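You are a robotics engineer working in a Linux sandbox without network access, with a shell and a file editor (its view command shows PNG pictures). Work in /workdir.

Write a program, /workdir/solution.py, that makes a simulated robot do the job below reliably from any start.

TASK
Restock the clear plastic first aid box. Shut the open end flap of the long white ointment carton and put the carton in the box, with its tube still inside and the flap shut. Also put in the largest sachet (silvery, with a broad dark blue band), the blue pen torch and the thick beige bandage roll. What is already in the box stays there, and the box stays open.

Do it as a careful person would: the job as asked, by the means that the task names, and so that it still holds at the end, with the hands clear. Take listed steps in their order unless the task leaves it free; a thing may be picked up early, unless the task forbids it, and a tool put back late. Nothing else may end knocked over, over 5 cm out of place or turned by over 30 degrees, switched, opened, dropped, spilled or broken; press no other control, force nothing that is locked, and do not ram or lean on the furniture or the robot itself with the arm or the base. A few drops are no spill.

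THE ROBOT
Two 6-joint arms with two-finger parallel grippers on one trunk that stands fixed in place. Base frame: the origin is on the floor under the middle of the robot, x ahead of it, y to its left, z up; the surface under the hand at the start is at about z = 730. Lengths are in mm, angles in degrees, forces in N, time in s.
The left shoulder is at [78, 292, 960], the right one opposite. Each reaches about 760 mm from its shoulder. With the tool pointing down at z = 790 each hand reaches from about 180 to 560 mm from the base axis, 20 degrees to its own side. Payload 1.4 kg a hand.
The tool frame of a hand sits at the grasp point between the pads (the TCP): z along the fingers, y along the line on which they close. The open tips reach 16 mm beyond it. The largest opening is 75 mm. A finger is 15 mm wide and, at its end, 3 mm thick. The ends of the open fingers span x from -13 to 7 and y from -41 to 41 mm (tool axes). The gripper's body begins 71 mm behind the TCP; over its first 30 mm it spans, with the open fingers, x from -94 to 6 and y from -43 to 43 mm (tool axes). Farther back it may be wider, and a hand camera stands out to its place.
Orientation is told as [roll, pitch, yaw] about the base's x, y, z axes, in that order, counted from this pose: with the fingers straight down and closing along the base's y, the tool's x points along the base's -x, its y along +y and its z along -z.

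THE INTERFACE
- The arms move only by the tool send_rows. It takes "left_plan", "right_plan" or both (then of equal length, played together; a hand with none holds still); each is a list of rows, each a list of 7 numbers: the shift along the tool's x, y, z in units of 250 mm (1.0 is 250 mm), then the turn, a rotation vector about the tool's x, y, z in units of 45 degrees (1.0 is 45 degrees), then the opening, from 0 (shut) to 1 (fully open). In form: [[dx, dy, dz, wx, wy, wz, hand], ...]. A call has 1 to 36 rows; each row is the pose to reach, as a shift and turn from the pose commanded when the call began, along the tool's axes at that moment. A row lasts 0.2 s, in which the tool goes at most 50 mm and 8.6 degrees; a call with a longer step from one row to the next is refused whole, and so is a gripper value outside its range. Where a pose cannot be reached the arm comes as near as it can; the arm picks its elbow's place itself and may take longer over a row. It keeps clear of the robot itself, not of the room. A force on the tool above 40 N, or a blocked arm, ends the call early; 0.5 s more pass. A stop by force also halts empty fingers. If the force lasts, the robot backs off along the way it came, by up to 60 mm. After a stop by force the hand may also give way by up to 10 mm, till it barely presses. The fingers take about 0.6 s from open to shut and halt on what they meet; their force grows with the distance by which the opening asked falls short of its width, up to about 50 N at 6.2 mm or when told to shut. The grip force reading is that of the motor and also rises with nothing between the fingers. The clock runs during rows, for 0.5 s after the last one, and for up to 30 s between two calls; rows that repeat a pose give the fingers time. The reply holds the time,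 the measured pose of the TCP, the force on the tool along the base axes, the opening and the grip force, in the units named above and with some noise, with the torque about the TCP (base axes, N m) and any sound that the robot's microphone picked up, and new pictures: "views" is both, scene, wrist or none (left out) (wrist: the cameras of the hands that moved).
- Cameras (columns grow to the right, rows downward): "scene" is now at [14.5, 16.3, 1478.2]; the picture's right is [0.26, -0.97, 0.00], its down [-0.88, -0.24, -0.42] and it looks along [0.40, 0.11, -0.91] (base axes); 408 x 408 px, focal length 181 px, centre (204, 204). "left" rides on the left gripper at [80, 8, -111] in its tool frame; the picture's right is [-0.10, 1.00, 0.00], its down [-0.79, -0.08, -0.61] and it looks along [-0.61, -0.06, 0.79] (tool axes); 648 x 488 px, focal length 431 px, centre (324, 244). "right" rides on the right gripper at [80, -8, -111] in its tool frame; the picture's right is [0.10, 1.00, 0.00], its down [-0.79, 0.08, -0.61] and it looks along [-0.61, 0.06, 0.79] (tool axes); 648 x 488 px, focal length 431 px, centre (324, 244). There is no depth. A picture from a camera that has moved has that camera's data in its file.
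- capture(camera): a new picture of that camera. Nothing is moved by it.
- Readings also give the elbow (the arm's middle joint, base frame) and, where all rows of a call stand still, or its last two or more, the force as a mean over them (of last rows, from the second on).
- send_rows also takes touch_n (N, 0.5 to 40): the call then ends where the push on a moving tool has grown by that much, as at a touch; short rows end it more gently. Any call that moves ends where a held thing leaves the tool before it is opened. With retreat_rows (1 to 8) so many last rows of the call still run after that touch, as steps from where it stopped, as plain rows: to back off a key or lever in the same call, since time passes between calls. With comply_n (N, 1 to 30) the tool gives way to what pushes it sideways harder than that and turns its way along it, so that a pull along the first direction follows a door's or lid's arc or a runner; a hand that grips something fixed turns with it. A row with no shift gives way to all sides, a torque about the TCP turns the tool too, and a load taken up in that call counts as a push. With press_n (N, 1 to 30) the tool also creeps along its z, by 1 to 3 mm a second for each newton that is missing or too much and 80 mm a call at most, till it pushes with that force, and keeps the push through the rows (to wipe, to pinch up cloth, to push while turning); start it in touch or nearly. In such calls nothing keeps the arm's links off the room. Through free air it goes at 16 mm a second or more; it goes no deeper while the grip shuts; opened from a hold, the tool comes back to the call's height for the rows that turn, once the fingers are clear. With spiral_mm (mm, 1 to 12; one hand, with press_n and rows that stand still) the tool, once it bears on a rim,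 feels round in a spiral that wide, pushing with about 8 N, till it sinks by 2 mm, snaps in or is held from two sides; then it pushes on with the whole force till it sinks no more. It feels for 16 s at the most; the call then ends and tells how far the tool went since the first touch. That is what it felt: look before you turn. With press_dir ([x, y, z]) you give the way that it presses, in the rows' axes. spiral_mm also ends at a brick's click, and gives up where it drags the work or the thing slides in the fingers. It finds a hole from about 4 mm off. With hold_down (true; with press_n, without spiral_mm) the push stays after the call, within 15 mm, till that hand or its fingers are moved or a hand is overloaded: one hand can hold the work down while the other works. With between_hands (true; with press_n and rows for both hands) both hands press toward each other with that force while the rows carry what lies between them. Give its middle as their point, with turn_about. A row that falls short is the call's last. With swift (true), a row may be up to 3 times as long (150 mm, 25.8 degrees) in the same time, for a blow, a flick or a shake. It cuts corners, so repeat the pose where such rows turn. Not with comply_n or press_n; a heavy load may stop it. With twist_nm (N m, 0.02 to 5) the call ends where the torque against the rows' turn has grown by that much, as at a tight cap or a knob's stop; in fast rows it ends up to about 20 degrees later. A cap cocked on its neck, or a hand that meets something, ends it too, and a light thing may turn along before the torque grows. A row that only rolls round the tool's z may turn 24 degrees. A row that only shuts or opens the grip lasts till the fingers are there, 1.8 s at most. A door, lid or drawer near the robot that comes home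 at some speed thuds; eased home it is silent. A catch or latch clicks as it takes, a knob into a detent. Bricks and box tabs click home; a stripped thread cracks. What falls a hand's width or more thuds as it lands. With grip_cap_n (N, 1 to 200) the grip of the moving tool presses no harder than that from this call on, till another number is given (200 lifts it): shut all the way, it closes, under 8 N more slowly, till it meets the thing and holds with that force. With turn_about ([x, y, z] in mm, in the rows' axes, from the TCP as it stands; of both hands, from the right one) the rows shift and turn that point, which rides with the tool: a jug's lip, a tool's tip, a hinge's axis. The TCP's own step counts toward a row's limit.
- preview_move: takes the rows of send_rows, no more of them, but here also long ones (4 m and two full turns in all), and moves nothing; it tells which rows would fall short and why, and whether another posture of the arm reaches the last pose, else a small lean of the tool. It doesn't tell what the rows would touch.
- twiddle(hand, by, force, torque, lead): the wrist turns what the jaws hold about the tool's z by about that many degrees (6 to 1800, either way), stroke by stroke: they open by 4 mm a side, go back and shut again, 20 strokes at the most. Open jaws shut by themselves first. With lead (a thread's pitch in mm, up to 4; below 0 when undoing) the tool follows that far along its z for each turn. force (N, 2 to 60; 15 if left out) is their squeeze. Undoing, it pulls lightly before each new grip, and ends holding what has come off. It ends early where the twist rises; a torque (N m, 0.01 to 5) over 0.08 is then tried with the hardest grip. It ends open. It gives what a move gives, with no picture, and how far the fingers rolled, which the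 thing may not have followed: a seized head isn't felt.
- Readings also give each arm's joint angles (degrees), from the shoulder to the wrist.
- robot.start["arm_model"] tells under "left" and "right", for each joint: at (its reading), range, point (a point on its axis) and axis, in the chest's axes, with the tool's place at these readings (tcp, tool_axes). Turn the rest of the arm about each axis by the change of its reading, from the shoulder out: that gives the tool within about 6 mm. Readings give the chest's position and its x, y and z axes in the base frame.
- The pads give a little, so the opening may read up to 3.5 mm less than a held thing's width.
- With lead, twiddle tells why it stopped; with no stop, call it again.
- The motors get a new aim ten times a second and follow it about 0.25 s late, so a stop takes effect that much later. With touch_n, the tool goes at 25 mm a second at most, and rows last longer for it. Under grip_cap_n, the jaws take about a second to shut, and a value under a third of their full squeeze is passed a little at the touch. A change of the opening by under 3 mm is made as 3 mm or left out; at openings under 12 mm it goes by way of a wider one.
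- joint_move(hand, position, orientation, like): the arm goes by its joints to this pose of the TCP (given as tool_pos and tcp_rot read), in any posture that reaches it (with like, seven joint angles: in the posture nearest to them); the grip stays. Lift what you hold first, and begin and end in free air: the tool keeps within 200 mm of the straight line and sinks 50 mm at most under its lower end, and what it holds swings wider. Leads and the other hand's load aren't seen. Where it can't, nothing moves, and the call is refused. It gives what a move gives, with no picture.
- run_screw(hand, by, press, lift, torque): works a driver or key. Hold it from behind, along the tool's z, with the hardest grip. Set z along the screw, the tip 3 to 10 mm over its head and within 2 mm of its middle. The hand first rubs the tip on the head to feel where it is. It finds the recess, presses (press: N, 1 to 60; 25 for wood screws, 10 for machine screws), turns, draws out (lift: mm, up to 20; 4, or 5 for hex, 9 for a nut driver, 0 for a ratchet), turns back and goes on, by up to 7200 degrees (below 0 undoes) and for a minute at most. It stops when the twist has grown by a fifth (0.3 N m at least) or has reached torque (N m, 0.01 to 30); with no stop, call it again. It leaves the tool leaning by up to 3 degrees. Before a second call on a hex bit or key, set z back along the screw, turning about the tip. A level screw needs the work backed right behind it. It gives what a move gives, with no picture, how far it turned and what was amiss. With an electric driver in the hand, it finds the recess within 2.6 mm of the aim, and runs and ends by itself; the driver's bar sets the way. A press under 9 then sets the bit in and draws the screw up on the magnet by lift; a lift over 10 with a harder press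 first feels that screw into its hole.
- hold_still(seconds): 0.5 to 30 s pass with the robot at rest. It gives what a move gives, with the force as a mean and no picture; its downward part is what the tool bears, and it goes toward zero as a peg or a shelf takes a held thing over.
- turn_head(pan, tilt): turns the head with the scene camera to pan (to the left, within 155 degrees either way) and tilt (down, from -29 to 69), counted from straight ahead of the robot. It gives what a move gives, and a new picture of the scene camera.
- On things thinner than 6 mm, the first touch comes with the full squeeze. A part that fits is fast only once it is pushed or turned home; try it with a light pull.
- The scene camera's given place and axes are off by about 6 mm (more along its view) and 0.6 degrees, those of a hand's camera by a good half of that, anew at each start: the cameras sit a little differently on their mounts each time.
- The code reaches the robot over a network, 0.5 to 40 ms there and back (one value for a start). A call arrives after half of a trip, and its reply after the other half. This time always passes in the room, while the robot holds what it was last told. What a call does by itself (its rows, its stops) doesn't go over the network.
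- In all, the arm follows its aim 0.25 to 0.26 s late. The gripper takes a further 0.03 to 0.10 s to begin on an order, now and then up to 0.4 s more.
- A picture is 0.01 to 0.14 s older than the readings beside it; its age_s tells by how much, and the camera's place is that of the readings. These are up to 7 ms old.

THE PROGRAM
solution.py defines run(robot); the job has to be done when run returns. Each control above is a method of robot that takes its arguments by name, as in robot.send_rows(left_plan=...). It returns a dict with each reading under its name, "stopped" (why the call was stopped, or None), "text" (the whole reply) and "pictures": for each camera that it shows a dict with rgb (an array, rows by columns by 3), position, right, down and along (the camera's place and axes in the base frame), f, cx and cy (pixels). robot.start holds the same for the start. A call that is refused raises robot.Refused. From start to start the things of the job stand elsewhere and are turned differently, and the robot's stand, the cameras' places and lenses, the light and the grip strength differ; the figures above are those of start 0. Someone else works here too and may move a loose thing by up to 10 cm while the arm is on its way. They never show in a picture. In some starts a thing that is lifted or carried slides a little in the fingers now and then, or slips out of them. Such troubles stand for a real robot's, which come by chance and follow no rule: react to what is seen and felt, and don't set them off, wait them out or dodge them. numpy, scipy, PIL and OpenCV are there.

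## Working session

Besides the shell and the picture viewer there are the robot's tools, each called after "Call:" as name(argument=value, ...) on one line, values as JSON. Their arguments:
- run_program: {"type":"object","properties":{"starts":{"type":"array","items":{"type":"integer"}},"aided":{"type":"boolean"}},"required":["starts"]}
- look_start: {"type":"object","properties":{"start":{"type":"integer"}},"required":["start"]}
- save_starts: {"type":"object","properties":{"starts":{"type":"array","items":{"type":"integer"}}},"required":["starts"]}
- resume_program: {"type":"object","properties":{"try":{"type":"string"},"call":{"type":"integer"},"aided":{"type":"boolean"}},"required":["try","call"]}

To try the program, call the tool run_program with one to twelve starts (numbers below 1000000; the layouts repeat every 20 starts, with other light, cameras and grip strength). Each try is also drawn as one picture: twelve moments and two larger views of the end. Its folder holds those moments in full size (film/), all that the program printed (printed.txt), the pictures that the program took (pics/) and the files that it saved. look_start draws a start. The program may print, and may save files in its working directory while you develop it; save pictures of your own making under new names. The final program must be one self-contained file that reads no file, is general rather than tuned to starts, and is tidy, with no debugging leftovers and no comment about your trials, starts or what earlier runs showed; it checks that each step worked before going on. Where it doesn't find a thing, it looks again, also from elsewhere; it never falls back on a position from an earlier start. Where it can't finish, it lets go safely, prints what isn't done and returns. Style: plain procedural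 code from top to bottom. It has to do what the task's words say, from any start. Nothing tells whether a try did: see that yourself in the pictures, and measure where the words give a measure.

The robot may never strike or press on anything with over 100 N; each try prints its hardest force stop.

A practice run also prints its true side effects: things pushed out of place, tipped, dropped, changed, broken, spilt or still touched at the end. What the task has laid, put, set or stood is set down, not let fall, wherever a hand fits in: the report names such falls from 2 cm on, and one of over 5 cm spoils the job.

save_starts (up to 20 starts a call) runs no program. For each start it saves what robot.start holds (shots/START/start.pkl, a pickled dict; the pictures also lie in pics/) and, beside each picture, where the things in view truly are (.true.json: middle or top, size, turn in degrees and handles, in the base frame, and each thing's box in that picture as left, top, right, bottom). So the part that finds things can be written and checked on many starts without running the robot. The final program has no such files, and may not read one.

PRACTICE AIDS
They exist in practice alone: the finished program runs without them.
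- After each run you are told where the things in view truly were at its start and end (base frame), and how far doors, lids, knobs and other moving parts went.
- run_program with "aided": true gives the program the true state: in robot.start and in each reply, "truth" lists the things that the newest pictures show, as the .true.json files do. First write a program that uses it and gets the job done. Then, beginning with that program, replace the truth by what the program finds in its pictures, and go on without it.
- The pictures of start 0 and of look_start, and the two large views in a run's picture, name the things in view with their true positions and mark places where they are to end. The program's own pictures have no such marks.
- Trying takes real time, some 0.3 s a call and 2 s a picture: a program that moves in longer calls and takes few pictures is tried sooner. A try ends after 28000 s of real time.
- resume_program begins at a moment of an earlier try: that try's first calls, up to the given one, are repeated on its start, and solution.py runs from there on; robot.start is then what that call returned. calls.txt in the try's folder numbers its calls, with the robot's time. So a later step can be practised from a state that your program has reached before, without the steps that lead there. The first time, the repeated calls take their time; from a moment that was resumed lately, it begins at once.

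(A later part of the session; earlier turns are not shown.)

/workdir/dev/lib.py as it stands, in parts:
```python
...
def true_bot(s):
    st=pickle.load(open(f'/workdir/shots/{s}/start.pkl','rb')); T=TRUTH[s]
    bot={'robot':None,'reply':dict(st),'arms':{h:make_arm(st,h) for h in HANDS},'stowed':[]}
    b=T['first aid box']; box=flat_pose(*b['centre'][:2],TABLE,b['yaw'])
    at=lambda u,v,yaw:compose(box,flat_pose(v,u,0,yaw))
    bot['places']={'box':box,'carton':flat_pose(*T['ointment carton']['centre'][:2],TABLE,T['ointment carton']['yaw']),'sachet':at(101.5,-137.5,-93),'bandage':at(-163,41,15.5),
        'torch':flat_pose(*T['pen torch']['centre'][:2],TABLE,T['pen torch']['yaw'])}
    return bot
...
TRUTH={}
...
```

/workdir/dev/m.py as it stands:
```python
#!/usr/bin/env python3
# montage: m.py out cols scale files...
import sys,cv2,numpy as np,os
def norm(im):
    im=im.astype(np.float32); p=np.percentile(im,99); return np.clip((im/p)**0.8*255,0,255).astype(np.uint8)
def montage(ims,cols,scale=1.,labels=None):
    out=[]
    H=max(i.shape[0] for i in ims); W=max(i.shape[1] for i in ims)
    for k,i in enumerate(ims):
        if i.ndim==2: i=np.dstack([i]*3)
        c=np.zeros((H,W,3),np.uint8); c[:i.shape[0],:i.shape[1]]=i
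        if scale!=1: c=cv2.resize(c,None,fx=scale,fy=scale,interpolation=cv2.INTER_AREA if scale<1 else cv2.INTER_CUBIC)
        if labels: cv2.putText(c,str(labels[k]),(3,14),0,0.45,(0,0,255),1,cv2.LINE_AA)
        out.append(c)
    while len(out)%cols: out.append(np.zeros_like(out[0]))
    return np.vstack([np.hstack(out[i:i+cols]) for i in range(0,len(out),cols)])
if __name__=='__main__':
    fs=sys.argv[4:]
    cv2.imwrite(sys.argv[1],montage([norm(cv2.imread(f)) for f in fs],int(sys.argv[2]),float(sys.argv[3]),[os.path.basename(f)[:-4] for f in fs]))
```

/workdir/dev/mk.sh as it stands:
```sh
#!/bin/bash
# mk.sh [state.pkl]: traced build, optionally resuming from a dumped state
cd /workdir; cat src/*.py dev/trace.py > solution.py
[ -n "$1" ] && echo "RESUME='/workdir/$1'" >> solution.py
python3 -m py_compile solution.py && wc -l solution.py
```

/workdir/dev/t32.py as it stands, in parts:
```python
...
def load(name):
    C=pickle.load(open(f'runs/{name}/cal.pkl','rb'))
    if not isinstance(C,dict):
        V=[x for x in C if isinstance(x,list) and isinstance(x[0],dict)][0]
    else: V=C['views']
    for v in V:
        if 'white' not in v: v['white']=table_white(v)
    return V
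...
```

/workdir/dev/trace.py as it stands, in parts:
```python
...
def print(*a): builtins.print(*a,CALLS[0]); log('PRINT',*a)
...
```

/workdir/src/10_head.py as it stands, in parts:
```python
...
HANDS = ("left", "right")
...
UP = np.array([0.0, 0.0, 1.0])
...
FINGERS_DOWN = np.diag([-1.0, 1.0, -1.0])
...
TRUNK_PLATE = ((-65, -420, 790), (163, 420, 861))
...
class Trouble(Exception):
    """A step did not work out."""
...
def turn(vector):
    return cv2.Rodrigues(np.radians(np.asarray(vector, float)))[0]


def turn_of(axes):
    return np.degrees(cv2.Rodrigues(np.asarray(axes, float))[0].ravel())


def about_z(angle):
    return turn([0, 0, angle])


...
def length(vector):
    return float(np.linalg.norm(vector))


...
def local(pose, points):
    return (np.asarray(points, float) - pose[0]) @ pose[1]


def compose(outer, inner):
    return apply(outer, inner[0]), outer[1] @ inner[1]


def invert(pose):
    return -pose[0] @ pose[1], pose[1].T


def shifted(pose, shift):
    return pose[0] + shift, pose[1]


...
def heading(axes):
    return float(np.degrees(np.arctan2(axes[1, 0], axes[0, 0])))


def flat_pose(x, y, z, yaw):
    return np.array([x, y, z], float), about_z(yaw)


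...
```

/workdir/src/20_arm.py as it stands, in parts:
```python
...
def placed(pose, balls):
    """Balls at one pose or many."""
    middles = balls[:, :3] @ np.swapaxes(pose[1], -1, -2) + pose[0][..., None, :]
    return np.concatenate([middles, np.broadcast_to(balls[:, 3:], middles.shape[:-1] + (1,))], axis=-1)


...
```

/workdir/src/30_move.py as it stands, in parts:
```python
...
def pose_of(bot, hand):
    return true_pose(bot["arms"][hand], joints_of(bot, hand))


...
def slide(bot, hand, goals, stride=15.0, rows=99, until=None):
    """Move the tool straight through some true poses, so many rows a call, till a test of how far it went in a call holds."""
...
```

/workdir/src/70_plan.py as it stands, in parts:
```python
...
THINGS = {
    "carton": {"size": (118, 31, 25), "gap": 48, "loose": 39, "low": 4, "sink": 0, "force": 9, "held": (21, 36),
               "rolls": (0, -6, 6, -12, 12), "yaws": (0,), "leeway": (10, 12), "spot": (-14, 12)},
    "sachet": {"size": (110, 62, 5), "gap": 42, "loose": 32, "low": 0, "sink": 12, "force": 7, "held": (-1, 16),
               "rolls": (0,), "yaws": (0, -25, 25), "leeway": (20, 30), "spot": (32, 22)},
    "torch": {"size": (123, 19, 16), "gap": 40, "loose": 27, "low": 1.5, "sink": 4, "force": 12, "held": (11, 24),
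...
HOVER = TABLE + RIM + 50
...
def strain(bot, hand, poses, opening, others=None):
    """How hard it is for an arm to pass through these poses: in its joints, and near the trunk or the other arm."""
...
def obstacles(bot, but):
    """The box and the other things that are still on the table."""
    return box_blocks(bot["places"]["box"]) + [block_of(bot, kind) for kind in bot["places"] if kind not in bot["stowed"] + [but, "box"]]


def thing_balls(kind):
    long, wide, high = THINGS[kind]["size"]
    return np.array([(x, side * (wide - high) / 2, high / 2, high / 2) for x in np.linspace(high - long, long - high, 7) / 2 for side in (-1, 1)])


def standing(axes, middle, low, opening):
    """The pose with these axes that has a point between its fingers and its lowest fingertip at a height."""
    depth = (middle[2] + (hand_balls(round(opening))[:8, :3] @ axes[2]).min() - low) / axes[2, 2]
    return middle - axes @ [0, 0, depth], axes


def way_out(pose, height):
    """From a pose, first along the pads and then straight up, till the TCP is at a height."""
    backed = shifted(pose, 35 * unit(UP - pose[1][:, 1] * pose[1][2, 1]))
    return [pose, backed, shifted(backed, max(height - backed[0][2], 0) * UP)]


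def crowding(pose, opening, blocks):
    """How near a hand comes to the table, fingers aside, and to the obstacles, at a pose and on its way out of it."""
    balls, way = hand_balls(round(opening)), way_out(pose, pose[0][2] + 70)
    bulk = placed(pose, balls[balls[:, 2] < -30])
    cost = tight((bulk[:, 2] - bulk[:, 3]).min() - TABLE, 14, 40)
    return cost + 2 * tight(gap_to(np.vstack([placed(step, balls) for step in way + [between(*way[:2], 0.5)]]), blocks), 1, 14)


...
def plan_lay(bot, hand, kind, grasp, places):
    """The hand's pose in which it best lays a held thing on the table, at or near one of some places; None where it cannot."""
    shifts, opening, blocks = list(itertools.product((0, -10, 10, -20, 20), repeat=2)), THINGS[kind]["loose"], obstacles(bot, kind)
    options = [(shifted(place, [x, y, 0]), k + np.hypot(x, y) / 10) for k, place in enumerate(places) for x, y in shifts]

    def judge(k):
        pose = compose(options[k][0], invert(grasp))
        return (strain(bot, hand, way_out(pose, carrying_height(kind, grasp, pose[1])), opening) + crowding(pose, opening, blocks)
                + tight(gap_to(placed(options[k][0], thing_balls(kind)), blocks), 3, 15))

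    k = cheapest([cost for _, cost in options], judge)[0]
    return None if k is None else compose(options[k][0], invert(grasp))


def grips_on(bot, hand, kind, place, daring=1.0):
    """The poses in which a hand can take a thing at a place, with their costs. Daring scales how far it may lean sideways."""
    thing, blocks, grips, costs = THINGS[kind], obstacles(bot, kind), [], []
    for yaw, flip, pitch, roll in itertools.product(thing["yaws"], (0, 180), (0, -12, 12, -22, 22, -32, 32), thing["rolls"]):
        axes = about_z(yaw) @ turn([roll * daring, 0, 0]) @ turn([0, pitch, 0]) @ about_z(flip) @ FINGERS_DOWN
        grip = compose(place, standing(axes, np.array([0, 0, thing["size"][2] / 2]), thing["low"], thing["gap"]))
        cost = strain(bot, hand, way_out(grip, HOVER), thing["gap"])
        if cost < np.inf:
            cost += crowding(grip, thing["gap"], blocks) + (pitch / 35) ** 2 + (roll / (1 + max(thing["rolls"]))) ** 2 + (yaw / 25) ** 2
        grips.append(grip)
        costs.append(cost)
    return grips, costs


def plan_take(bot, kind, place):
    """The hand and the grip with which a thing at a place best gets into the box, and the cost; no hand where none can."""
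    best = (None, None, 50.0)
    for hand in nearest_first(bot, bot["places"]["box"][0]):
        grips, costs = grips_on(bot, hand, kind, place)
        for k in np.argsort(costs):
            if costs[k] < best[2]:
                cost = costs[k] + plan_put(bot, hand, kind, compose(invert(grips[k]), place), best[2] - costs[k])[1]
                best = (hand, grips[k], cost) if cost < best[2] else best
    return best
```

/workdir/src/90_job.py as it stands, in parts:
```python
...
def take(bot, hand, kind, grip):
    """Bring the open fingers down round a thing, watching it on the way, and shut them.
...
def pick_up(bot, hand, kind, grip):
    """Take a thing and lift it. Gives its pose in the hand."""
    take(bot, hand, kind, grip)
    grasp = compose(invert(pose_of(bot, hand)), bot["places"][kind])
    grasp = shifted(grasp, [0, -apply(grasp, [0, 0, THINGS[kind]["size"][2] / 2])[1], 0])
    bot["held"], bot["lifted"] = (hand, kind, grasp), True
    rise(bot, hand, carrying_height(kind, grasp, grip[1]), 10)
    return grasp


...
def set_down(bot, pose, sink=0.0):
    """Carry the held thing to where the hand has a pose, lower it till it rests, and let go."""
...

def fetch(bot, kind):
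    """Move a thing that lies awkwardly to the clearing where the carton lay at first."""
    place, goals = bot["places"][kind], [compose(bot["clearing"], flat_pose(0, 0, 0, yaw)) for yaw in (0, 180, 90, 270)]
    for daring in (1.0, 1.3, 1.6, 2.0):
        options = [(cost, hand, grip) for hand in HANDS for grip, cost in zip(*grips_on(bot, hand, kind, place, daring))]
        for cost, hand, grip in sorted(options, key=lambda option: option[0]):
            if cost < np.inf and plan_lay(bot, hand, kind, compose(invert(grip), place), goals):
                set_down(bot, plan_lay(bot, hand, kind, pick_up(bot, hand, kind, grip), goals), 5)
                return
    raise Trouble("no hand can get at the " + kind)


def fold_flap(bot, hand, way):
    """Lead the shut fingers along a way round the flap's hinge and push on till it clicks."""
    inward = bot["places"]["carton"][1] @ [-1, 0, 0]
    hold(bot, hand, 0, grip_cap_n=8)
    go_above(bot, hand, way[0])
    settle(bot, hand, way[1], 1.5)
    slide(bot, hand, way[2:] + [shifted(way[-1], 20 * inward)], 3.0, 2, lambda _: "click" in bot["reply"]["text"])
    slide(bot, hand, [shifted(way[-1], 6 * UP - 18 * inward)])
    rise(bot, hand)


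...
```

```bash
cd /workdir && cat src/40_calib.py; cat dev/lib.py dev/t49.py; ls runs/024_start403 | head -50; grep -n -v "   play" runs/024_start403/log.txt | tail -70
```

```text
# ---------------------------------------------------------------- pictures

def lens(view):
    return np.array([[view["f"], 0, view["cx"] - 0.5], [0, view["f"], view["cy"] - 0.5], [0, 0, 1]])


def project(view, points):
    seen = local(view["pose"], points) @ lens(view).T
    return seen[..., :2] / np.maximum(seen[..., 2:], 1e-6)


def rays(view, pixels):
    """Unit directions through pixels, in the camera's own axes."""
    return unit(np.c_[pixels, np.ones(len(pixels))] @ np.linalg.inv(lens(view)).T)


def on_level(view, pixels, height):
    ways = rays(view, pixels) @ view["pose"][1].T
    return view["pose"][0] + ways * ((height - view["pose"][0][2]) / np.minimum(ways[:, 2:], -1e-3))


def free_pixels(arm, view, opening):
    """The part of a hand camera's picture that its own gripper leaves free."""
    free = np.full(view["rgb"].shape[:2], 255, np.uint8)
    own = dict(view, pose=arm["mount"])
    tip = [(7, 0, 15), (7, 3, 15), (-6, 0, 16), (7, 0, -5), (7, 7, -5), (-22, 0, -5)]
    root = [(7, 0, -5), (7, 7, -5), (-22, 0, -5), (8, 20, -38), (8, 27, -63), (8, 0, -63), (-62, 0, -58), (-62, 26, -63)]
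    for side, part in itertools.product((-1, 1), (tip, root)):
        points = (np.array(part) + [0, opening / 2, 0]) * [1, side, 1]
        cv2.fillConvexPoly(free, cv2.convexHull(project(own, points).astype(np.int32)), 0)
    free[int(0.76 * len(free)):] = 0
    return cv2.erode(free, np.ones((9, 9), np.uint8))


def level_map(view, frame, half, scale):
    """The homography from a plan of the frame's x-y plane, at scale px per mm, to the picture."""
    plan = np.array([[1 / scale, 0, -half[0]], [0, -1 / scale, half[1]], [0, 0, 0]])
    ways = frame[1] @ plan + np.outer(frame[0] - view["pose"][0], [0, 0, 1])
    return lens(view) @ view["pose"][1].T @ ways


def plan_of(view, image, frame, half, scale):
    """An image of the view redrawn from straight above, and which of its pixels were in sight."""
    matrix = level_map(view, frame, half, scale)
    size = (int(2 * half[0] * scale) + 1, int(2 * half[1] * scale) + 1)
    plan = cv2.warpPerspective(image, matrix, size, flags=cv2.INTER_LINEAR | cv2.WARP_INVERSE_MAP)
    seen = cv2.warpPerspective(view["free"], matrix, size, flags=cv2.INTER_NEAREST | cv2.WARP_INVERSE_MAP)
    ahead = matrix[2, 0] * np.arange(size[0]) + matrix[2, 1] * np.arange(size[1])[:, None] + matrix[2, 2] > 0
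    return plan, (seen > 0) & ahead


# ---------------------------------------------------------------- calibration

def fit_mount(arm, views):
    """Shift the camera on its mount until the open fingertips lie where the pictures show them."""
    greys = [view["rgb"].mean(axis=2, dtype=np.float32) for view in views]
    grey = np.percentile([g / g.mean() for g in greys], 70, axis=0).astype(np.float32)
    grey = cv2.GaussianBlur(grey, (0, 0), 0.8)
    own, tips = dict(views[0], pose=arm["mount"]), []
    for side in (-1, 1):
        x, y = np.round(project(own, TIP + [0, side * TIP_SPAN / 2, 0]) - 50).astype(int)
        window = cv2.resize(grey[y:y + 110, x:x + 100], None, fx=4, fy=4, interpolation=cv2.INTER_CUBIC)
        dark = window < np.percentile(window, [3, 80]).mean()
        labels = cv2.connectedComponents(dark.astype(np.uint8))[1]
        rows, columns = np.nonzero(labels == np.bincount(labels[-1], dark[-1]).argmax())
        top = np.sort(rows)[40]
        tips.append([x + (columns[rows < top + 20].mean() + 0.5) / 4 - 0.5, y + (top + 0.5) / 4 - 0.5])
    ways = rays(own, np.array(tips)) @ arm["mount"][1].T
    ways /= ways[:, 2:]
    place = TIP - ways.mean(axis=0) * TIP_SPAN / (ways[1, 1] - ways[0, 1])
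    if length(place - arm["mount"][0]) < 20:
        arm["mount"] = (place, arm["mount"][1])


def corner_features(view):
    """SIFT features of the table top, taken in a plan view so that they match between far-apart views."""
    grey = cv2.cvtColor(view["rgb"], cv2.COLOR_RGB2GRAY)
    grey = cv2.convertScaleAbs(grey, alpha=220 / max(np.percentile(grey, 97), 1))
    frame, half = (on_level(view, [[view["cx"], 0.6 * view["cy"]]], TABLE + 15)[0], np.eye(3)), (280, 280)
    plan, seen = plan_of(view, grey, frame, half, 1.5)
    seen = cv2.erode(seen.astype(np.uint8), np.ones((9, 9), np.uint8))
    keys, words = cv2.SIFT_create(600, contrastThreshold=0.03).detectAndCompute(plan, seen)
    if len(keys) < 10:
        return None
    spots = np.array([key.pt for key in keys])
    pixels = cv2.perspectiveTransform(spots[None], level_map(view, frame, half, 1.5))[0]
    return on_level(view, pixels, TABLE + 15)[:, :2], words, rays(view, pixels)


def matched_rays(views):
    """For each pair of views that overlap: their numbers and the rays to the features that they share."""
    features, pairs = [corner_features(view) for view in views], []
    for (i, a), (j, b) in itertools.combinations([(i, f) for i, f in enumerate(features) if f], 2):
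        if length(views[i]["pose"][0] - views[j]["pose"][0]) < 30:
            continue
        found = cv2.BFMatcher().knnMatch(a[1], b[1], k=2)
        found = np.array([(m.queryIdx, m.trainIdx) for m, n in found if m.distance < 0.75 * n.distance], int).reshape(-1, 2)
        found = found[np.linalg.norm(a[0][found[:, 0]] - b[0][found[:, 1]], axis=1) < 100]
        if len(found) < 10:
            continue
        agree = cv2.estimateAffine2D(a[0][found[:, 0]], b[0][found[:, 1]], ransacReprojThreshold=17)[1]
        found = found[agree.ravel() > 0]
        if len(found) >= 10:
            pairs.append((i, j, a[2][found[:, 0]], b[2][found[:, 1]]))
    return pairs


def calibrate(arms, views):
    """Find both arms' errors by making the rays to shared features meet; each view may stray a little on its own.

    Gives the points where the features lie.
    """
    pairs = matched_rays(views)
    count, size = len(views), len(ERROR_SPREAD)
    spread = np.r_[ERROR_SPREAD, ERROR_SPREAD, np.tile([0.6, 0.6, 0.6, 0.15, 0.15, 0.15], count)]
    guess = np.zeros(len(spread))
    for tolerance in (40, 20, 10, 5, 3, 2, 1.5, 1, 1, 0.7, 0.7, 0.7):
        poses, slopes = [], np.zeros((6 * count, len(guess)))
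        for i, view in enumerate(views):
            arm, first, own = arms[view["hand"]], size * HANDS.index(view["hand"]), 2 * size + 6 * i
            errors = guess[first:first + size]
            place, axes = camera_pose(arm, view["joints"], errors)
            poses.append((place + guess[own:own + 3], turn(guess[own + 3:own + 6]) @ axes))
            slopes[6 * i:6 * i + 6, own:own + 6] = np.eye(6)
            for k, nudge in enumerate(np.eye(size) * 0.05):
                moved = camera_pose(arm, view["joints"], errors + nudge)
                slopes[6 * i:6 * i + 6, first + k] = np.r_[moved[0] - place, turn_of(moved[1] @ axes.T)] / 0.05
        normal, pull = np.zeros((6 * count, 6 * count)), np.zeros(6 * count)
        for i, j, a, b in pairs:
            a, b, base = a @ poses[i][1].T, b @ poses[j][1].T, poses[j][0] - poses[i][0]
            way = unit(base)
            gain = views[i]["f"] / np.sqrt((np.cross(way, a) ** 2 + np.cross(way, b) ** 2).sum(axis=1))
            miss = np.cross(a, b) @ way
            across = (np.cross(a, b) - np.outer(miss, way)) / length(base)
            rows = gain[:, None] * np.c_[-across, np.radians(np.cross(a, np.cross(b, way))),
                                         across, np.radians(np.cross(b, np.cross(way, a)))]
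            weight = 1 / (1 + (gain * miss / tolerance) ** 2) / max(tolerance, 1) ** 2
            index = np.r_[6 * i:6 * i + 6, 6 * j:6 * j + 6]
            normal[np.ix_(index, index)] += rows.T @ (rows * weight[:, None])
            pull[index] += rows.T @ (weight * gain * miss)
        guess -= np.linalg.solve(slopes.T @ normal @ slopes + np.diag(spread ** -2.0), slopes.T @ pull + guess / spread ** 2)
    for k, hand in enumerate(HANDS):
        arms[hand]["errors"] = guess[k * size:(k + 1) * size]
    for view, pose in zip(views, poses):
        view["pose"] = pose
    return np.vstack([np.empty((0, 3))] + [crossings(poses[i], poses[j], a, b) for i, j, a, b in pairs])


def crossings(first, second, a, b):
    """The points where the rays of two cameras meet well."""
    a, b, base = a @ first[1].T, b @ second[1].T, second[0] - first[0]
    cosine = (a * b).sum(axis=1)
    on_a = first[0] + a * ((a @ base - cosine * (b @ base)) / (1.00001 - cosine ** 2))[:, None]
    on_b = second[0] + b * ((cosine * (a @ base) - b @ base) / (1.00001 - cosine ** 2))[:, None]
    return ((on_a + on_b) / 2)[(np.linalg.norm(on_a - on_b, axis=1) < 0.8) & (cosine < 0.965)]


import glob,pickle,time,sys,os
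for f in sorted(glob.glob('/workdir/src/*.py')): exec(compile(open(f).read(),f,'exec'))
sys.path.insert(0,'/workdir/dev')
from m import norm,montage
np.set_printoptions(suppress=True,precision=1,linewidth=170)
def tri(views,pairs):
    P=[]
    for i,j,a,b in pairs:
        A,B=views[i]['pose'],views[j]['pose']; a=a@A[1].T; b=b@B[1].T; t=B[0]-A[0]; c=(a*b).sum(1)
        s=(a@t-c*(b@t))/(1-c*c); u=(c*(a@t)-b@t)/(1-c*c); X=A[0]+a*s[:,None]; Y=B[0]+b*u[:,None]
        ok=(np.linalg.norm(X-Y,axis=1)<.8)&(c<np.cos(np.radians(15))); P.append(((X+Y)/2)[ok])
    return np.vstack(P)
def true_bot(s):
    st=pickle.load(open(f'/workdir/shots/{s}/start.pkl','rb')); T=TRUTH[s]
    bot={'robot':None,'reply':dict(st),'arms':{h:make_arm(st,h) for h in HANDS},'stowed':[]}
    b=T['first aid box']; box=flat_pose(*b['centre'][:2],TABLE,b['yaw'])
    at=lambda u,v,yaw:compose(box,flat_pose(v,u,0,yaw))
    bot['places']={'box':box,'carton':flat_pose(*T['ointment carton']['centre'][:2],TABLE,T['ointment carton']['yaw']),'sachet':at(101.5,-137.5,-93),'bandage':at(-163,41,15.5),
        'torch':flat_pose(*T['pen torch']['centre'][:2],TABLE,T['pen torch']['yaw'])}
    return bot
import json
TRUTH={}
for s in range(20):
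    TRUTH[s]={}
    for f in glob.glob(f'/workdir/shots/{s}/pics/*.true.json'):
        j=json.load(open(f)); j=j if isinstance(j,list) else j.get('things',j.get('truth'))
        for t in j: TRUTH[s][t['name']]=t
def load_views(run):
    V=pickle.load(open(f'/workdir/runs/{run}/views.pkl','rb')); fs=[f for f in sorted(glob.glob(f'/workdir/runs/{run}/pics/*.png')) if not os.path.basename(f).startswith('000')]
    fs.sort(key=lambda f:int(os.path.basename(f).split('_')[0])); fs=fs[len(fs)-len(V):]
    for v,f in zip(V,fs): v['rgb']=cv2.imread(f)[...,::-1].copy(); v['free']=cv2.imdecode(v['free'],0); v['file']=f
    return V
exec(open('dev/lib.py').read())
# Monte-Carlo of the planners on moved things: direct plan, fetch, or neither
seed=int(sys.argv[1]); rng=np.random.default_rng(seed); N=int(sys.argv[2]); KINDS=sys.argv[3].split(',')
def free(bot,kind,place):
    balls=placed(place,thing_balls(kind)); u=local(bot['places']['box'],balls[:,:3])
    return gap_to(balls,obstacles(bot,kind))>2 and u[:,0].min()>-245 and u[:,1].max()<250 and np.abs(local(bot['places']['box'],place[0])[:2]/[85,124]).max()>1 and u[:,0].max()<130
def can_fetch(bot,kind):
    place,goals=bot['places'][kind],[compose(bot["clearing"],flat_pose(0,0,0,yaw)) for yaw in (0,180,90,270)]; n=0
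    for daring in (1,1.3,1.6,2):
        options=[(cost,hand,grip) for hand in HANDS for grip,cost in zip(*grips_on(bot,hand,kind,place,daring)) if cost<np.inf]; n+=len(options)
        for _,hand,grip in sorted(options,key=lambda o:o[0]):
            if plan_lay(bot,hand,kind,compose(invert(grip),place),goals): return 'fetch %.1f'%daring
    return 'NONE grips %d'%n
for it in range(N):
    s=int(rng.integers(20)); bot=true_bot(s); kind=rng.choice(KINDS); k='carton' if kind=='flap' else kind; bot['clearing']=bot['places']['carton']
    for o in THINGS:
        if o==k: break
        del bot['places'][o]
    P=bot['places'][k]
    for _ in range(200):
        a=rng.uniform(0,2*np.pi); Q=(P[0]+rng.uniform(55,95)*np.array([np.cos(a),np.sin(a),0]),about_z(rng.uniform(-12,12))@P[1])
        if free(bot,k,Q): break
    else: continue
    bot['places'][k]=Q; t0=time.time()
    r=plan_flap(bot,Q)[0] if kind=='flap' else plan_take(bot,k,Q)[0]
    print(s,kind,Q[0][:2].round(),round(heading(Q[1])),'box',local(bot['places']['box'],Q[0])[:2].round(),'gap %.0f'%gap_to(placed(Q,thing_balls(k)),obstacles(bot,k)),'ok' if r else can_fetch(bot,k),'%.0fs'%(time.time()-t0),flush=True)
calls.txt
film
film.png
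fr.pkl
log.txt
pics
printed.txt
solution.py
state_054_carton.pkl
state_090_carton.pkl
state_129_sachet.pkl
state_170_torch.pkl
state_179_torch.pkl
state_182_torch.pkl
state_184_torch.pkl
state_186_torch.pkl
state_188_torch.pkl
state_190_torch.pkl
state_192_torch.pkl
state_194_torch.pkl
state_196_torch.pkl
state_198_torch.pkl
state_200_torch.pkl
state_202_bandage.pkl
views.pkl
278:196   refine torch 1 fit 0.52 [ 144.6 -219.   730. ] 18.0 d [2.  0.7]
279:196   refine torch 1 fit 0.60 [ 139.9 -220.5  730. ] -162.5 d [0.7 0. ]
280:196  spot torch True [ 139.9 -220.5  730. ] -162.5
281:196  located torch True shut True
282:196  plan_take torch None None 50.0
283:196 PRINT Looking again, since no hand can get at the torch
284:196    rise l tcp [ 220.5  333.1 1006.1] F [ 2.5 -1.3  1.7] w 40.3 g 0.0 
285:196    rise r tcp [ 194.4 -232.7  906.8] F [ 0.4 -0.4 -2.4] w 74.9 g 0.0 
286:196 == STATE torch clock 321.2
287:198   refine torch 1 fit 0.61 [ 140.3 -219.7  730. ] -162.5 d [-0.7 -0.7]
288:198   refine torch 1 fit 0.54 [ 144.  -218.3  730. ] 17.5 d [4.7 0.7]
289:198   refine torch 1 fit 0.61 [ 140.3 -219.7  730. ] -162.0 d [-0.7 -0.7]
290:198  spot torch True [ 140.3 -219.7  730. ] -162.0
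291:198  located torch True shut True
292:198  plan_take torch None None 50.0
293:198 PRINT Looking again, since no hand can get at the torch
294:198    rise l tcp [ 220.5  333.1 1006.1] F [ 2.7 -0.2  2. ] w 40.3 g 0.0 
295:198    rise r tcp [ 192.9 -233.2  906.4] F [4.5 1.3 0. ] w 74.9 g 0.2 
296:198 == STATE torch clock 324.8
297:200   refine torch 1 fit 0.60 [ 141.3 -219.5  730. ] -162.5 d [ 1.3 -0.7]
298:200   refine torch 1 fit 0.53 [ 145.1 -218.1  730. ] 17.5 d [2.7 0.7]
299:200   refine torch 1 fit 0.60 [ 140.9 -219.5  730. ] -162.5 d [-0.7 -0. ]
300:200  spot torch True [ 140.9 -219.5  730. ] -162.5
301:200  located torch True shut True
302:200  plan_take torch None None 50.0
303:200 PRINT Looking again, since no hand can get at the torch
304:200    rise l tcp [ 220.5  333.1 1006.1] F [ 2.1 -1.1  2.6] w 40.3 g 0.0 
305:200    rise r tcp [ 192.4 -232.   905.8] F [-2.3 -1.9  0.6] w 74.9 g 0.1 
306:200 == STATE torch clock 328.4
307:202   refine torch 1 fit 0.61 [ 140.6 -220.9  730. ] -162.0 d [0.7 1.3]
308:202   refine torch 1 fit 0.53 [ 144.3 -219.3  730. ] 17.5 d [ 3.3 -0.7]
309:202   refine torch 1 fit 0.61 [ 140.7 -220.9  730. ] -162.0 d [0.7 1.3]
310:202  spot torch True [ 140.6 -220.9  730. ] -162.0
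311:202  located torch True shut True
312:202  plan_take torch None None 50.0
313:202 PRINT Looking again, since no hand can get at the torch
314:202    rise l tcp [ 220.5  333.1 1006.1] F [ 3.  -1.2  2.3] w 40.3 g 0.0 
315:202    rise r tcp [ 193.2 -232.4  905.8] F [-2.5 -0.5  0. ] w 74.9 g 0.1 
316:202 == STATE bandage clock 332.0
317:204   refine bandage 1 fit 0.96 [ 459.8 -206.3  730. ] 151.5 d [-2. -0.]
318:204   refine bandage 1 fit 0.96 [ 459.8 -206.3  730. ] -28.5 d [2. 0.]
319:204   refine bandage 1 fit 0.96 [ 459.4 -206.2  730. ] 152.0 d [0.7 1.3]
320:204  spot bandage True [ 459.8 -206.3  730. ] 151.5
321:204  located bandage True shut True
322:204  plan_take bandage right [ 33.1  30.1 170.4] 1.9
323:205    above r tcp [ 449.4 -218.2  855.4] F [ 3.6  1.3 -0.1] w 56.9 g 0.1
326:208   refine bandage 1 fit 0.86 [ 459.2 -206.   730. ] 150.0 d [0.7 0. ]
327:208   refine bandage 1 fit 0.86 [ 459.2 -206.   730. ] 150.0 d [ 0.7 -0. ]
328:208   TRACK bandage fit 0.86 d [0.7 0. ] -1.5
330:210   refine bandage 1 fit 0.83 [ 458.6 -205.7  730. ] 149.0 d [1.3 0. ]
331:210   refine bandage 1 fit 0.83 [ 458.6 -205.7  730. ] 149.0 d [-0.7  0. ]
332:210   TRACK bandage fit 0.83 d [1.3 0. ] -2.5
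339:216    lower 0.8 r tcp [ 457.2 -207.   760.8] F [-4.6 -1.5  3.6] w 56.9 g 0.1
340:217   refine bandage 1 fit 0.81 [ 457.5 -203.6  730. ] 148.5 d [ 3.3 -1.3]
341:217   refine bandage 1 fit 0.82 [ 457.6 -203.7  730. ] 148.5 d [-0.7 -1.3]
342:217   TRACK bandage fit 0.81 d [ 3.3 -1.3] -3.0
343:218    hold 0.0 r tcp [ 458.4 -206.4  761.4] F [-2.3 -0.7  1.5] w 40.8 g 8.0
344:219    hold 0.0 r tcp [ 458.4 -206.4  761.4] F [-1.6 -0.9  1.7] w 40.8 g 8.0
345:220    rise r tcp [ 450.5 -217.3  866.5] F [-1.  -0.1 -4.3] w 40.8 g 7.7 
346:220  set_down [45.5 10.  26.9] -90.0 tilt 40
347:221    above r tcp [558.7 -64.6 872.1] F [-4.5 -4.2  0.2] w 40.8 g 8.0
358:233    lower 1.5 r tcp [564.4 -74.3 783.8] F [-2.5 -0.9  1. ] w 40.8 g 8.0
359:234    hold 49 r tcp [565.1 -74.1 784.1] F [-3.1 -0.6  1.4] w 48.9 g 0.1
360:235    rise r tcp [558.3 -64.1 852.1] F [ 1.6  0.9 -3.1] w 48.9 g 0.1 
361:235    rise l tcp [ 220.5  333.1 1006.1] F [ 3.7 -0.5  1.2] w 40.3 g 0.0 
362:235    rise r tcp [558.3 -64.1 852.1] F [ 1.6  0.9 -3.1] w 48.9 g 0.1 
363:237  changed 3595 3
364:237    rise l tcp [ 220.5  333.1 1006.1] F [ 2.2 -0.6  1.9] w 40.3 g 0.1 
365:237    rise r tcp [464.5 -74.3 902.5] F [ 7.4  7.1 -0.2] w 74.9 g 0.0 
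366:238 PRINT Not done: the torch was not seen to arrive in the box.
```

```bash
cd /workdir && cat > dev/t52.py <<'E'
exec(open('dev/lib.py').read())
import re
for d in sorted(glob.glob('runs/02[014]_start*')):
    s=int(d.split('start')[1]); f=sorted(glob.glob(d+'/state_*'))[0]; bot,_=pickle.load(open(f,'rb')); T=TRUTH[s%20]
    tb=true_bot(s%20)
    b=placed(bot['places']['torch'],thing_balls('torch')) if 'torch' in bot['places'] else np.zeros((1,4))
    c=placed(bot['places']['carton'],thing_balls('carton'))
    print(s,'carton d',(bot['places']['carton'][0]-tb['places']['carton'][0])[:2],'torch true',tb['places']['torch'][0][:2],round(heading(tb['places']['torch'][1])),'believed tail %.0f'%(b[:,0]-b[:,3]).min(),'carton tail %.0f'%(c[:,0]-c[:,3]).min(),'torch in box frame',local(tb['places']['box'],tb['places']['torch'][0])[:2],'box yaw %.0f'%heading(tb['places']['box'][1]))
E
python3 dev/t52.py
```

```text
200 carton d [ 0.1 -1.9] torch true [257. -93.] -53 believed tail 213 carton tail 286 torch in box frame [ -91.9 -243.1] box yaw -44
203 carton d [-17.   -4.5] torch true [ 211. -190.] 18 believed tail 129 carton tail 339 torch in box frame [-158.  -343.1] box yaw -44
204 carton d [-12.4   3.1] torch true [303. -38.] -93 believed tail 278 carton tail 309 torch in box frame [ -98.6 -221.8] box yaw -44
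205 carton d [-15.6   1.5] torch true [266. -24.] 145 believed tail 199 carton tail 305 torch in box frame [-183.6 -187. ] box yaw -44
206 carton d [-7.3  9.2] torch true [ 397. -135.] -20 believed tail 335 carton tail 345 torch in box frame [-145.  -343.5] box yaw 1
208 carton d [2.7 1. ] torch true [ 362. -110.] -82 believed tail 348 carton tail 354 torch in box frame [-179.6 -317.9] box yaw 1
210 carton d [-0.5  1.1] torch true [ 374. -211.] 100 believed tail 354 carton tail 356 torch in box frame [ -26.2 -244.9] box yaw -44
213 carton d [-2.   0.1] torch true [210. -66.] 83 believed tail 190 carton tail 319 torch in box frame [-194.7 -256.1] box yaw -44
215 carton d [-11.    0.5] torch true [ 233. -119.] -1 believed tail 159 carton tail 275 torch in box frame [-140.5 -227.4] box yaw -44
217 carton d [7.  4.5] torch true [ 219. -120.] -5 believed tail 159 carton tail 364 torch in box frame [-200.9 -287.2] box yaw -44
301 carton d [-3.   2.3] torch true [271. -16.] -18 believed tail 205 carton tail 248 torch in box frame [-170.7 -324.1] box yaw 1
302 carton d [-6.7  1. ] torch true [214.  31.] -87 believed tail 194 carton tail 195 torch in box frame [-177.7 -326.9] box yaw 1
307 carton d [-5.1 -5.5] torch true [292. -89.] -161 believed tail 226 carton tail 280 torch in box frame [ -69.5 -215.9] box yaw -44
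309 carton d [4.6 0.1] torch true [ 236. -114.] -90 believed tail 230 carton tail 326 torch in box frame [-142.7 -272.6] box yaw -44
311 carton d [1.9 2.4] torch true [ 268. -148.] -109 believed tail 243 carton tail 323 torch in box frame [ -96.  -274.8] box yaw -44
312 carton d [4.5 2.8] torch true [ 367. -190.] -70 believed tail 343 carton tail 356 torch in box frame [-176. -398.] box yaw 1
403 carton d [-17.   -4.5] torch true [ 211. -190.] 18 believed tail 129 carton tail 339 torch in box frame [-158.  -343.1] box yaw -44
404 carton d [-11.5   3.1] torch true [303. -38.] -93 believed tail 279 carton tail 309 torch in box frame [ -98.6 -221.8] box yaw -44
405 carton d [-16.   1.] torch true [266. -24.] 145 believed tail 198 carton tail 305 torch in box frame [-183.6 -187. ] box yaw -44
406 carton d [-8.   8.5] torch true [ 397. -135.] -20 believed tail 334 carton tail 344 torch in box frame [-145.  -343.5] box yaw 1
408 carton d [2.7 1. ] torch true [ 362. -110.] -82 believed tail 348 carton tail 354 torch in box frame [-179.6 -317.9] box yaw 1
410 carton d [0.5 0.5] torch true [ 374. -211.] 100 believed tail 355 carton tail 357 torch in box frame [ -26.2 -244.9] box yaw -44
413 carton d [-2.6 -0.5] torch true [210. -66.] 83 believed tail 188 carton tail 318 torch in box frame [-194.7 -256.1] box yaw -44
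414 carton d [-12.4   3.1] torch true [ 324. -104.] 58 believed tail 272 carton tail 273 torch in box frame [ -36.1 -204.5] box yaw -44
415 carton d [-11.5   0.9] torch true [ 233. -119.] -1 believed tail 159 carton tail 275 torch in box frame [-140.5 -227.4] box yaw -44
416 carton d [-10.5   1. ] torch true [293. -53.] 175 believed tail 222 carton tail 241 torch in box frame [-149.3 -361.4] box yaw 1
417 carton d [7.  3.6] torch true [ 219. -120.] -5 believed tail 160 carton tail 364 torch in box frame [-200.9 -287.2] box yaw -44
419 carton d [-4.5  1.1] torch true [ 281. -238.] -89 believed tail 266 carton tail 316 torch in box frame [ -73.5 -279.5] box yaw -44
```

```bash
cd /workdir && cp -r src dev/src_024 && python3 - <<'E'
import re
p='src/70_plan.py'; s=open(p).read()
s=s.replace('''def standing(axes, middle, low, opening):''','''def overhang(kind, place):
    """How far a thing at a place has to be drawn forward before it can be lifted well clear of the trunk's plate."""
    balls = placed(place, thing_balls(kind))
    return max(TRUNK_PLATE[1][0] + 22 - (balls[:, 0] - balls[:, 3]).min(), 0.0)


def standing(axes, middle, low, opening):''')
s=s.replace('''    options = [(shifted(place, [x, y, 0]), k + np.hypot(x, y) / 10) for k, place in enumerate(places) for x, y in shifts]
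''','''    options = [(shifted(place, [x + overhang(kind, place), y, 0]), k + np.hypot(x, y) / 10) for k, place in enumerate(places) for x, y in shifts]
''')
old=s[s.index('def grips_on'):s.index('def plan_take')]
new='''def grips_on(bot, hand, kind, place, daring=1.0, along=0.0):
    """The poses in which a hand can take a thing at a place, with their costs.

    Daring scales how far it may lean. Along is the grip's distance from the thing's middle, as a part of its length.
    """
    thing, blocks, grips, costs = THINGS[kind], obstacles(bot, kind), [], []
    middle, drawn = np.multiply(thing["size"], [along, 0, 0.5]), np.array([overhang(kind, place), 0, 0])
    for yaw, flip, pitch, roll in itertools.product(thing["yaws"], (0, 180), (0, -12, 12, -22, 22, -32, 32), thing["rolls"]):
        axes = about_z(yaw) @ turn([roll * daring, 0, 0]) @ turn([0, pitch * daring ** 0.5, 0]) @ about_z(flip) @ FINGERS_DOWN
        grip = compose(place, standing(axes, middle, thing["low"], thing["gap"]))
        cost = strain(bot, hand, way_out(grip, HOVER), thing["gap"])
        if cost < np.inf:
            cost += crowding(grip, thing["gap"], blocks) + (pitch / 35) ** 2 + (roll / (1 + max(thing["rolls"]))) ** 2 + (yaw / 25) ** 2
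        if cost < np.inf and drawn.any():
            cost += crowding(shifted(grip, drawn), thing["size"][1], blocks)
        grips.append(grip)
        costs.append(cost)
    return grips, costs


'''
s=s.replace(old,new); open(p,'w').write(s)
p='src/90_job.py'; s=open(p).read()
s=s.replace('''    """Take a thing and lift it. Gives its pose in the hand."""
    take(bot, hand, kind, grip)
    grasp = compose(invert(pose_of(bot, hand)), bot["places"][kind])
''','''    """Take a thing, draw it out from under the trunk's plate if need be, and lift it. Gives its pose in the hand."""
    take(bot, hand, kind, grip)
    pose, forward = pose_of(bot, hand), overhang(kind, bot["places"][kind])
    grasp = compose(invert(pose), bot["places"][kind])
''')
s=s.replace('''    bot["held"], bot["lifted"] = (hand, kind, grasp), True
''','''    bot["held"], bot["lifted"] = (hand, kind, grasp), True
    if forward:
        slide(bot, hand, [shifted(pose, 12 * UP), shifted(pose, [forward, 0, 20])], 8)
''')
old=s[s.index('def fetch'):s.index('def fold_flap')]
new='''def fetch(bot, kind):
    """Move a thing that lies awkwardly to the clearing where the carton lay at first, or else toward the middle of the table."""
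    hand, grip, goals = plan_fetch(bot, kind)
    if hand is None:
        raise Trouble("no hand can get at the " + kind)
    set_down(bot, plan_lay(bot, hand, kind, pick_up(bot, hand, kind, grip), goals), 5)


'''
s=s.replace(old,new); open(p,'w').write(s)
p='src/70_plan.py'; s=open(p).read().rstrip('\n')+'''


def plan_fetch(bot, kind):
    """A hand, the least daring grip and the places with which a thing gets to where it is easier to take; no hand where none can."""
    place = bot["places"][kind]
    goals = [compose(bot["clearing"], flat_pose(0, 0, 0, yaw)) for yaw in (0, 180, 90, 270)]
    goals.append(shifted(place, [np.clip(350 - place[0][0], -90, 90), 0, 0]))
    for daring, alongs in ((1, [0]), (1.3, [0]), (1.6, [0]), (1.3, [-0.2, 0.2]), (2, [0]), (1.6, [-0.35, 0.35]), (2, [-0.42, -0.2, 0.2, 0.42])):
        options = [(cost, hand, grip) for hand in HANDS for along in alongs for grip, cost in zip(*grips_on(bot, hand, kind, place, daring, along))]
        for cost, hand, grip in sorted(options, key=lambda option: option[0]):
            if cost < np.inf and plan_lay(bot, hand, kind, compose(invert(grip), place), goals):
                return hand, grip, goals
    return None, None, goals


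'''
open(p,'w').write(s)
E
cat > dev/t53.py <<'E'
exec(open('dev/lib.py').read())
bot,_=pickle.load(open('runs/024_start403/state_182_torch.pkl','rb'))
for dx in (0,-10,-20,10,20,30,40,55,70):
    b=dict(bot,places=dict(bot['places'])); b['places']['torch']=P=shifted(bot['places']['torch'],[dx,0,0]); t0=time.time()
    r=plan_take(b,'torch',P)
    if r[0]: print(dx,'direct',r[0],r[2],local(P,r[1][0]),turn_of(r[1][1]@FINGERS_DOWN.T),overhang('torch',P)); continue
    h,g,goals=plan_fetch(b,'torch')
    if h:
        lay=plan_lay(b,h,'torch',compose(invert(g),P),goals); Q=compose(lay,compose(invert(g),P))
        print(dx,h,local(P,g[0]),turn_of(g[1]@FINGERS_DOWN.T),'z',g[1][:,2],overhang('torch',P),'->',Q[0],heading(Q[1]),'%.0fs'%(time.time()-t0))
    else: print(dx,None,'%.0fs'%(time.time()-t0))
E
python3 dev/t53.py
```

```text
0 left [-47.3  -3.5  23.2] [-15.   12.9  16.6] z [-0.2 -0.3 -0.9] 104.1175296993176 -> [388.   20.5 730. ] -137.0 3s
-10 left [-56.8  -4.7  24.2] [-18.4  14.1  15.9] z [-0.2 -0.3 -0.9] 114.1175296993176 -> [388.   20.5 730. ] -137.0 3s
-20 None 3s
10 right [-33.4   6.7  25.6] [16.3 28.  22.6] z [-0.5  0.2 -0.8] 94.1175296993176 -> [ 244.2 -224.   730. ] -161.5 2s
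20 left [-28.1  -2.6  22.3] [-12.5  11.8  17.1] z [-0.2 -0.2 -1. ] 84.1175296993176 -> [388.   20.5 730. ] -137.0 1s
30 left [-28.1  -2.6  22.3] [-12.5  11.8  17.1] z [-0.2 -0.2 -1. ] 74.1175296993176 -> [388.   20.5 730. ] -137.0 1s
40 direct left 4.497796111117223 [-2.9 -1.9 21.4] [-9.8 10.6 17.6] 64.1175296993176
55 direct left 4.094488602915507 [-2.9 -1.9 21.4] [-9.8 10.6 17.6] 49.1175296993176
70 direct left 4.259634235135345 [-2.9 -1.9 21.4] [-9.8 10.6 17.6] 34.1175296993176
```

```bash
cd /workdir && sed -i 's/slide(bot, hand, \[shifted(pose, 12 \* UP), shifted(pose, \[forward, 0, 20\])\], 8)/slide(bot, hand, [shifted(pose, 10 * UP), shifted(pose, [forward, 0, 16])], 8)/' src/90_job.py && grep -n "forward" src/90_job.py && dev/mk.sh runs/024_start403/state_179_torch.pkl && sed -n 176,184p runs/024_start403/calls.txt | cut -c1-150; grep -n "^17[0-9]\|^18[0-2]" runs/024_start403/log.txt | cut -c1-170
```

```text
79:    pose, forward = pose_of(bot, hand), overhang(kind, bot["places"][kind])
83:    if forward:
84:        slide(bot, hand, [shifted(pose, 10 * UP), shifted(pose, [forward, 0, 16])], 8)
1455 solution.py
176 285.1 s send_rows
177 285.9 s send_rows
178 285.9 s capture
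179 288.6 s send_rows
180 293.2 s send_rows
181 295.5 s send_rows
182 295.5 s capture
183 299.5 s send_rows
184 299.5 s capture
185:170  changed 3093 36
186:170    rise l tcp [213.1 328.6 992.7] F [ 2.8 -0.5  2.1] w 32.2 g 0.1 
187:170    rise r tcp [464.5 -73.4 902.1] F [-6.2 -7.4 -1.2] w 74.9 g 0.0 
188:170 == STATE torch clock 268.8
189:172   refine torch 1 fit 0.91 [ 187.2 -194.   730. ] 17.5 d [-0.7 -1.3]
190:172   refine torch 1 fit 0.85 [ 183.5 -195.6  730. ] -162.5 d [4.7 2. ]
191:172   refine torch 1 fit 0.91 [ 187.3 -194.4  730. ] 17.0 d [-0.   0.7]
192:172  spot torch True [ 187.2 -194.   730. ] 17.5
193:172  located torch True shut True
194:172  plan_take torch left [-0. 12. -0.] 3.9
195:174    TEXT left hand out of reach, approached as far as the arm can: row 20 (row 20: the arm would meet the other arm; short by 4.0 mm and 0.0 degrees) None
196:174    above l tcp [ 194.3 -193.2  859.2] F [ 3.6 -6.   0.2] w 40.3 g 0.2
197:175    play 5 l tcp [ 189.6 -188.3  787.9] F [-2.5  8.8  0.6] w 40.3 g 0.1 err [ 0.3  5.  -3.5] 
198:176    play 1 l tcp [ 190.2 -194.8  796.6] F [-2.3  7.7  0.5] w 40.3 g 0.2 err [ 0.9 -1.5  5.2] 
199:177    play 1 l tcp [ 189.5 -193.8  790.7] F [-4.2 10.5  0.9] w 40.3 g 0.2 err [ 0.2 -0.5 -0.7] 
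200:178   refine torch 1 fit 0.31 [ 203.  -197.4  730. ] 22.5 d [14. -8.]
201:178   refine torch 1 fit 0.42 [ 180.3 -209.5  730. ] 19.5 d [-1.3 -0.7]
202:178   TRACK torch fit 0.31 None
203:178 PRINT Looking again, since the torch is no longer where it was
204:179    rise l tcp [ 189.  -189.6  850.8] F [-2.5  7.  -0.3] w 40.3 g 0.0 
205:179    rise r tcp [ 214.8 -331.2  991.7] F [ 2.2 -0.7  1.9] w 74.9 g 0.1 
206:179 == STATE torch clock 288.6
207:182   refine torch 1 fit 0.66 [ 140.1 -224.   730. ] -161.5 d [ 2.  -0.7]
208:182   refine torch 1 fit 0.59 [ 143.5 -223.5  730. ] 19.5 d [1.3 0. ]
209:182   refine torch 1 fit 0.41 [ 183.9 -203.4  730. ] 22.5 d [-6. -8.]
210:182  spot torch True [ 140.1 -224.   730. ] -161.5
211:182  located torch True shut True
212:182  plan_take torch None None 50.0
213:182 PRINT Looking again, since no hand can get at the torch
214:182    rise l tcp [ 220.5  333.1 1006.1] F [ 2.5 -1.4  2.2] w 40.3 g 0.1 
215:182    rise r tcp [ 202.9 -165.4  911.6] F [-4.9 -4.  -0.1] w 74.9 g 0.1 
216:182 == STATE torch clock 295.5
```

```bash
cd /workdir && python3 - <<'E'
import glob,cv2,numpy as np
ims=[]
for s in (0,1,3,6,9,12,14,17):
    f=glob.glob(f'shots/{s}/pics/*scene.png')[0]; im=cv2.imread(f); im=np.clip(im*(200/np.percentile(im,95)),0,255).astype(np.uint8); cv2.putText(im,str(s),(5,20),0,.7,(0,0,255),2); ims.append(im)
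cv2.imwrite('dev/a.png',np.vstack([np.hstack(ims[:4]),np.hstack(ims[4:])]))
E
```

```text
(no output)
```

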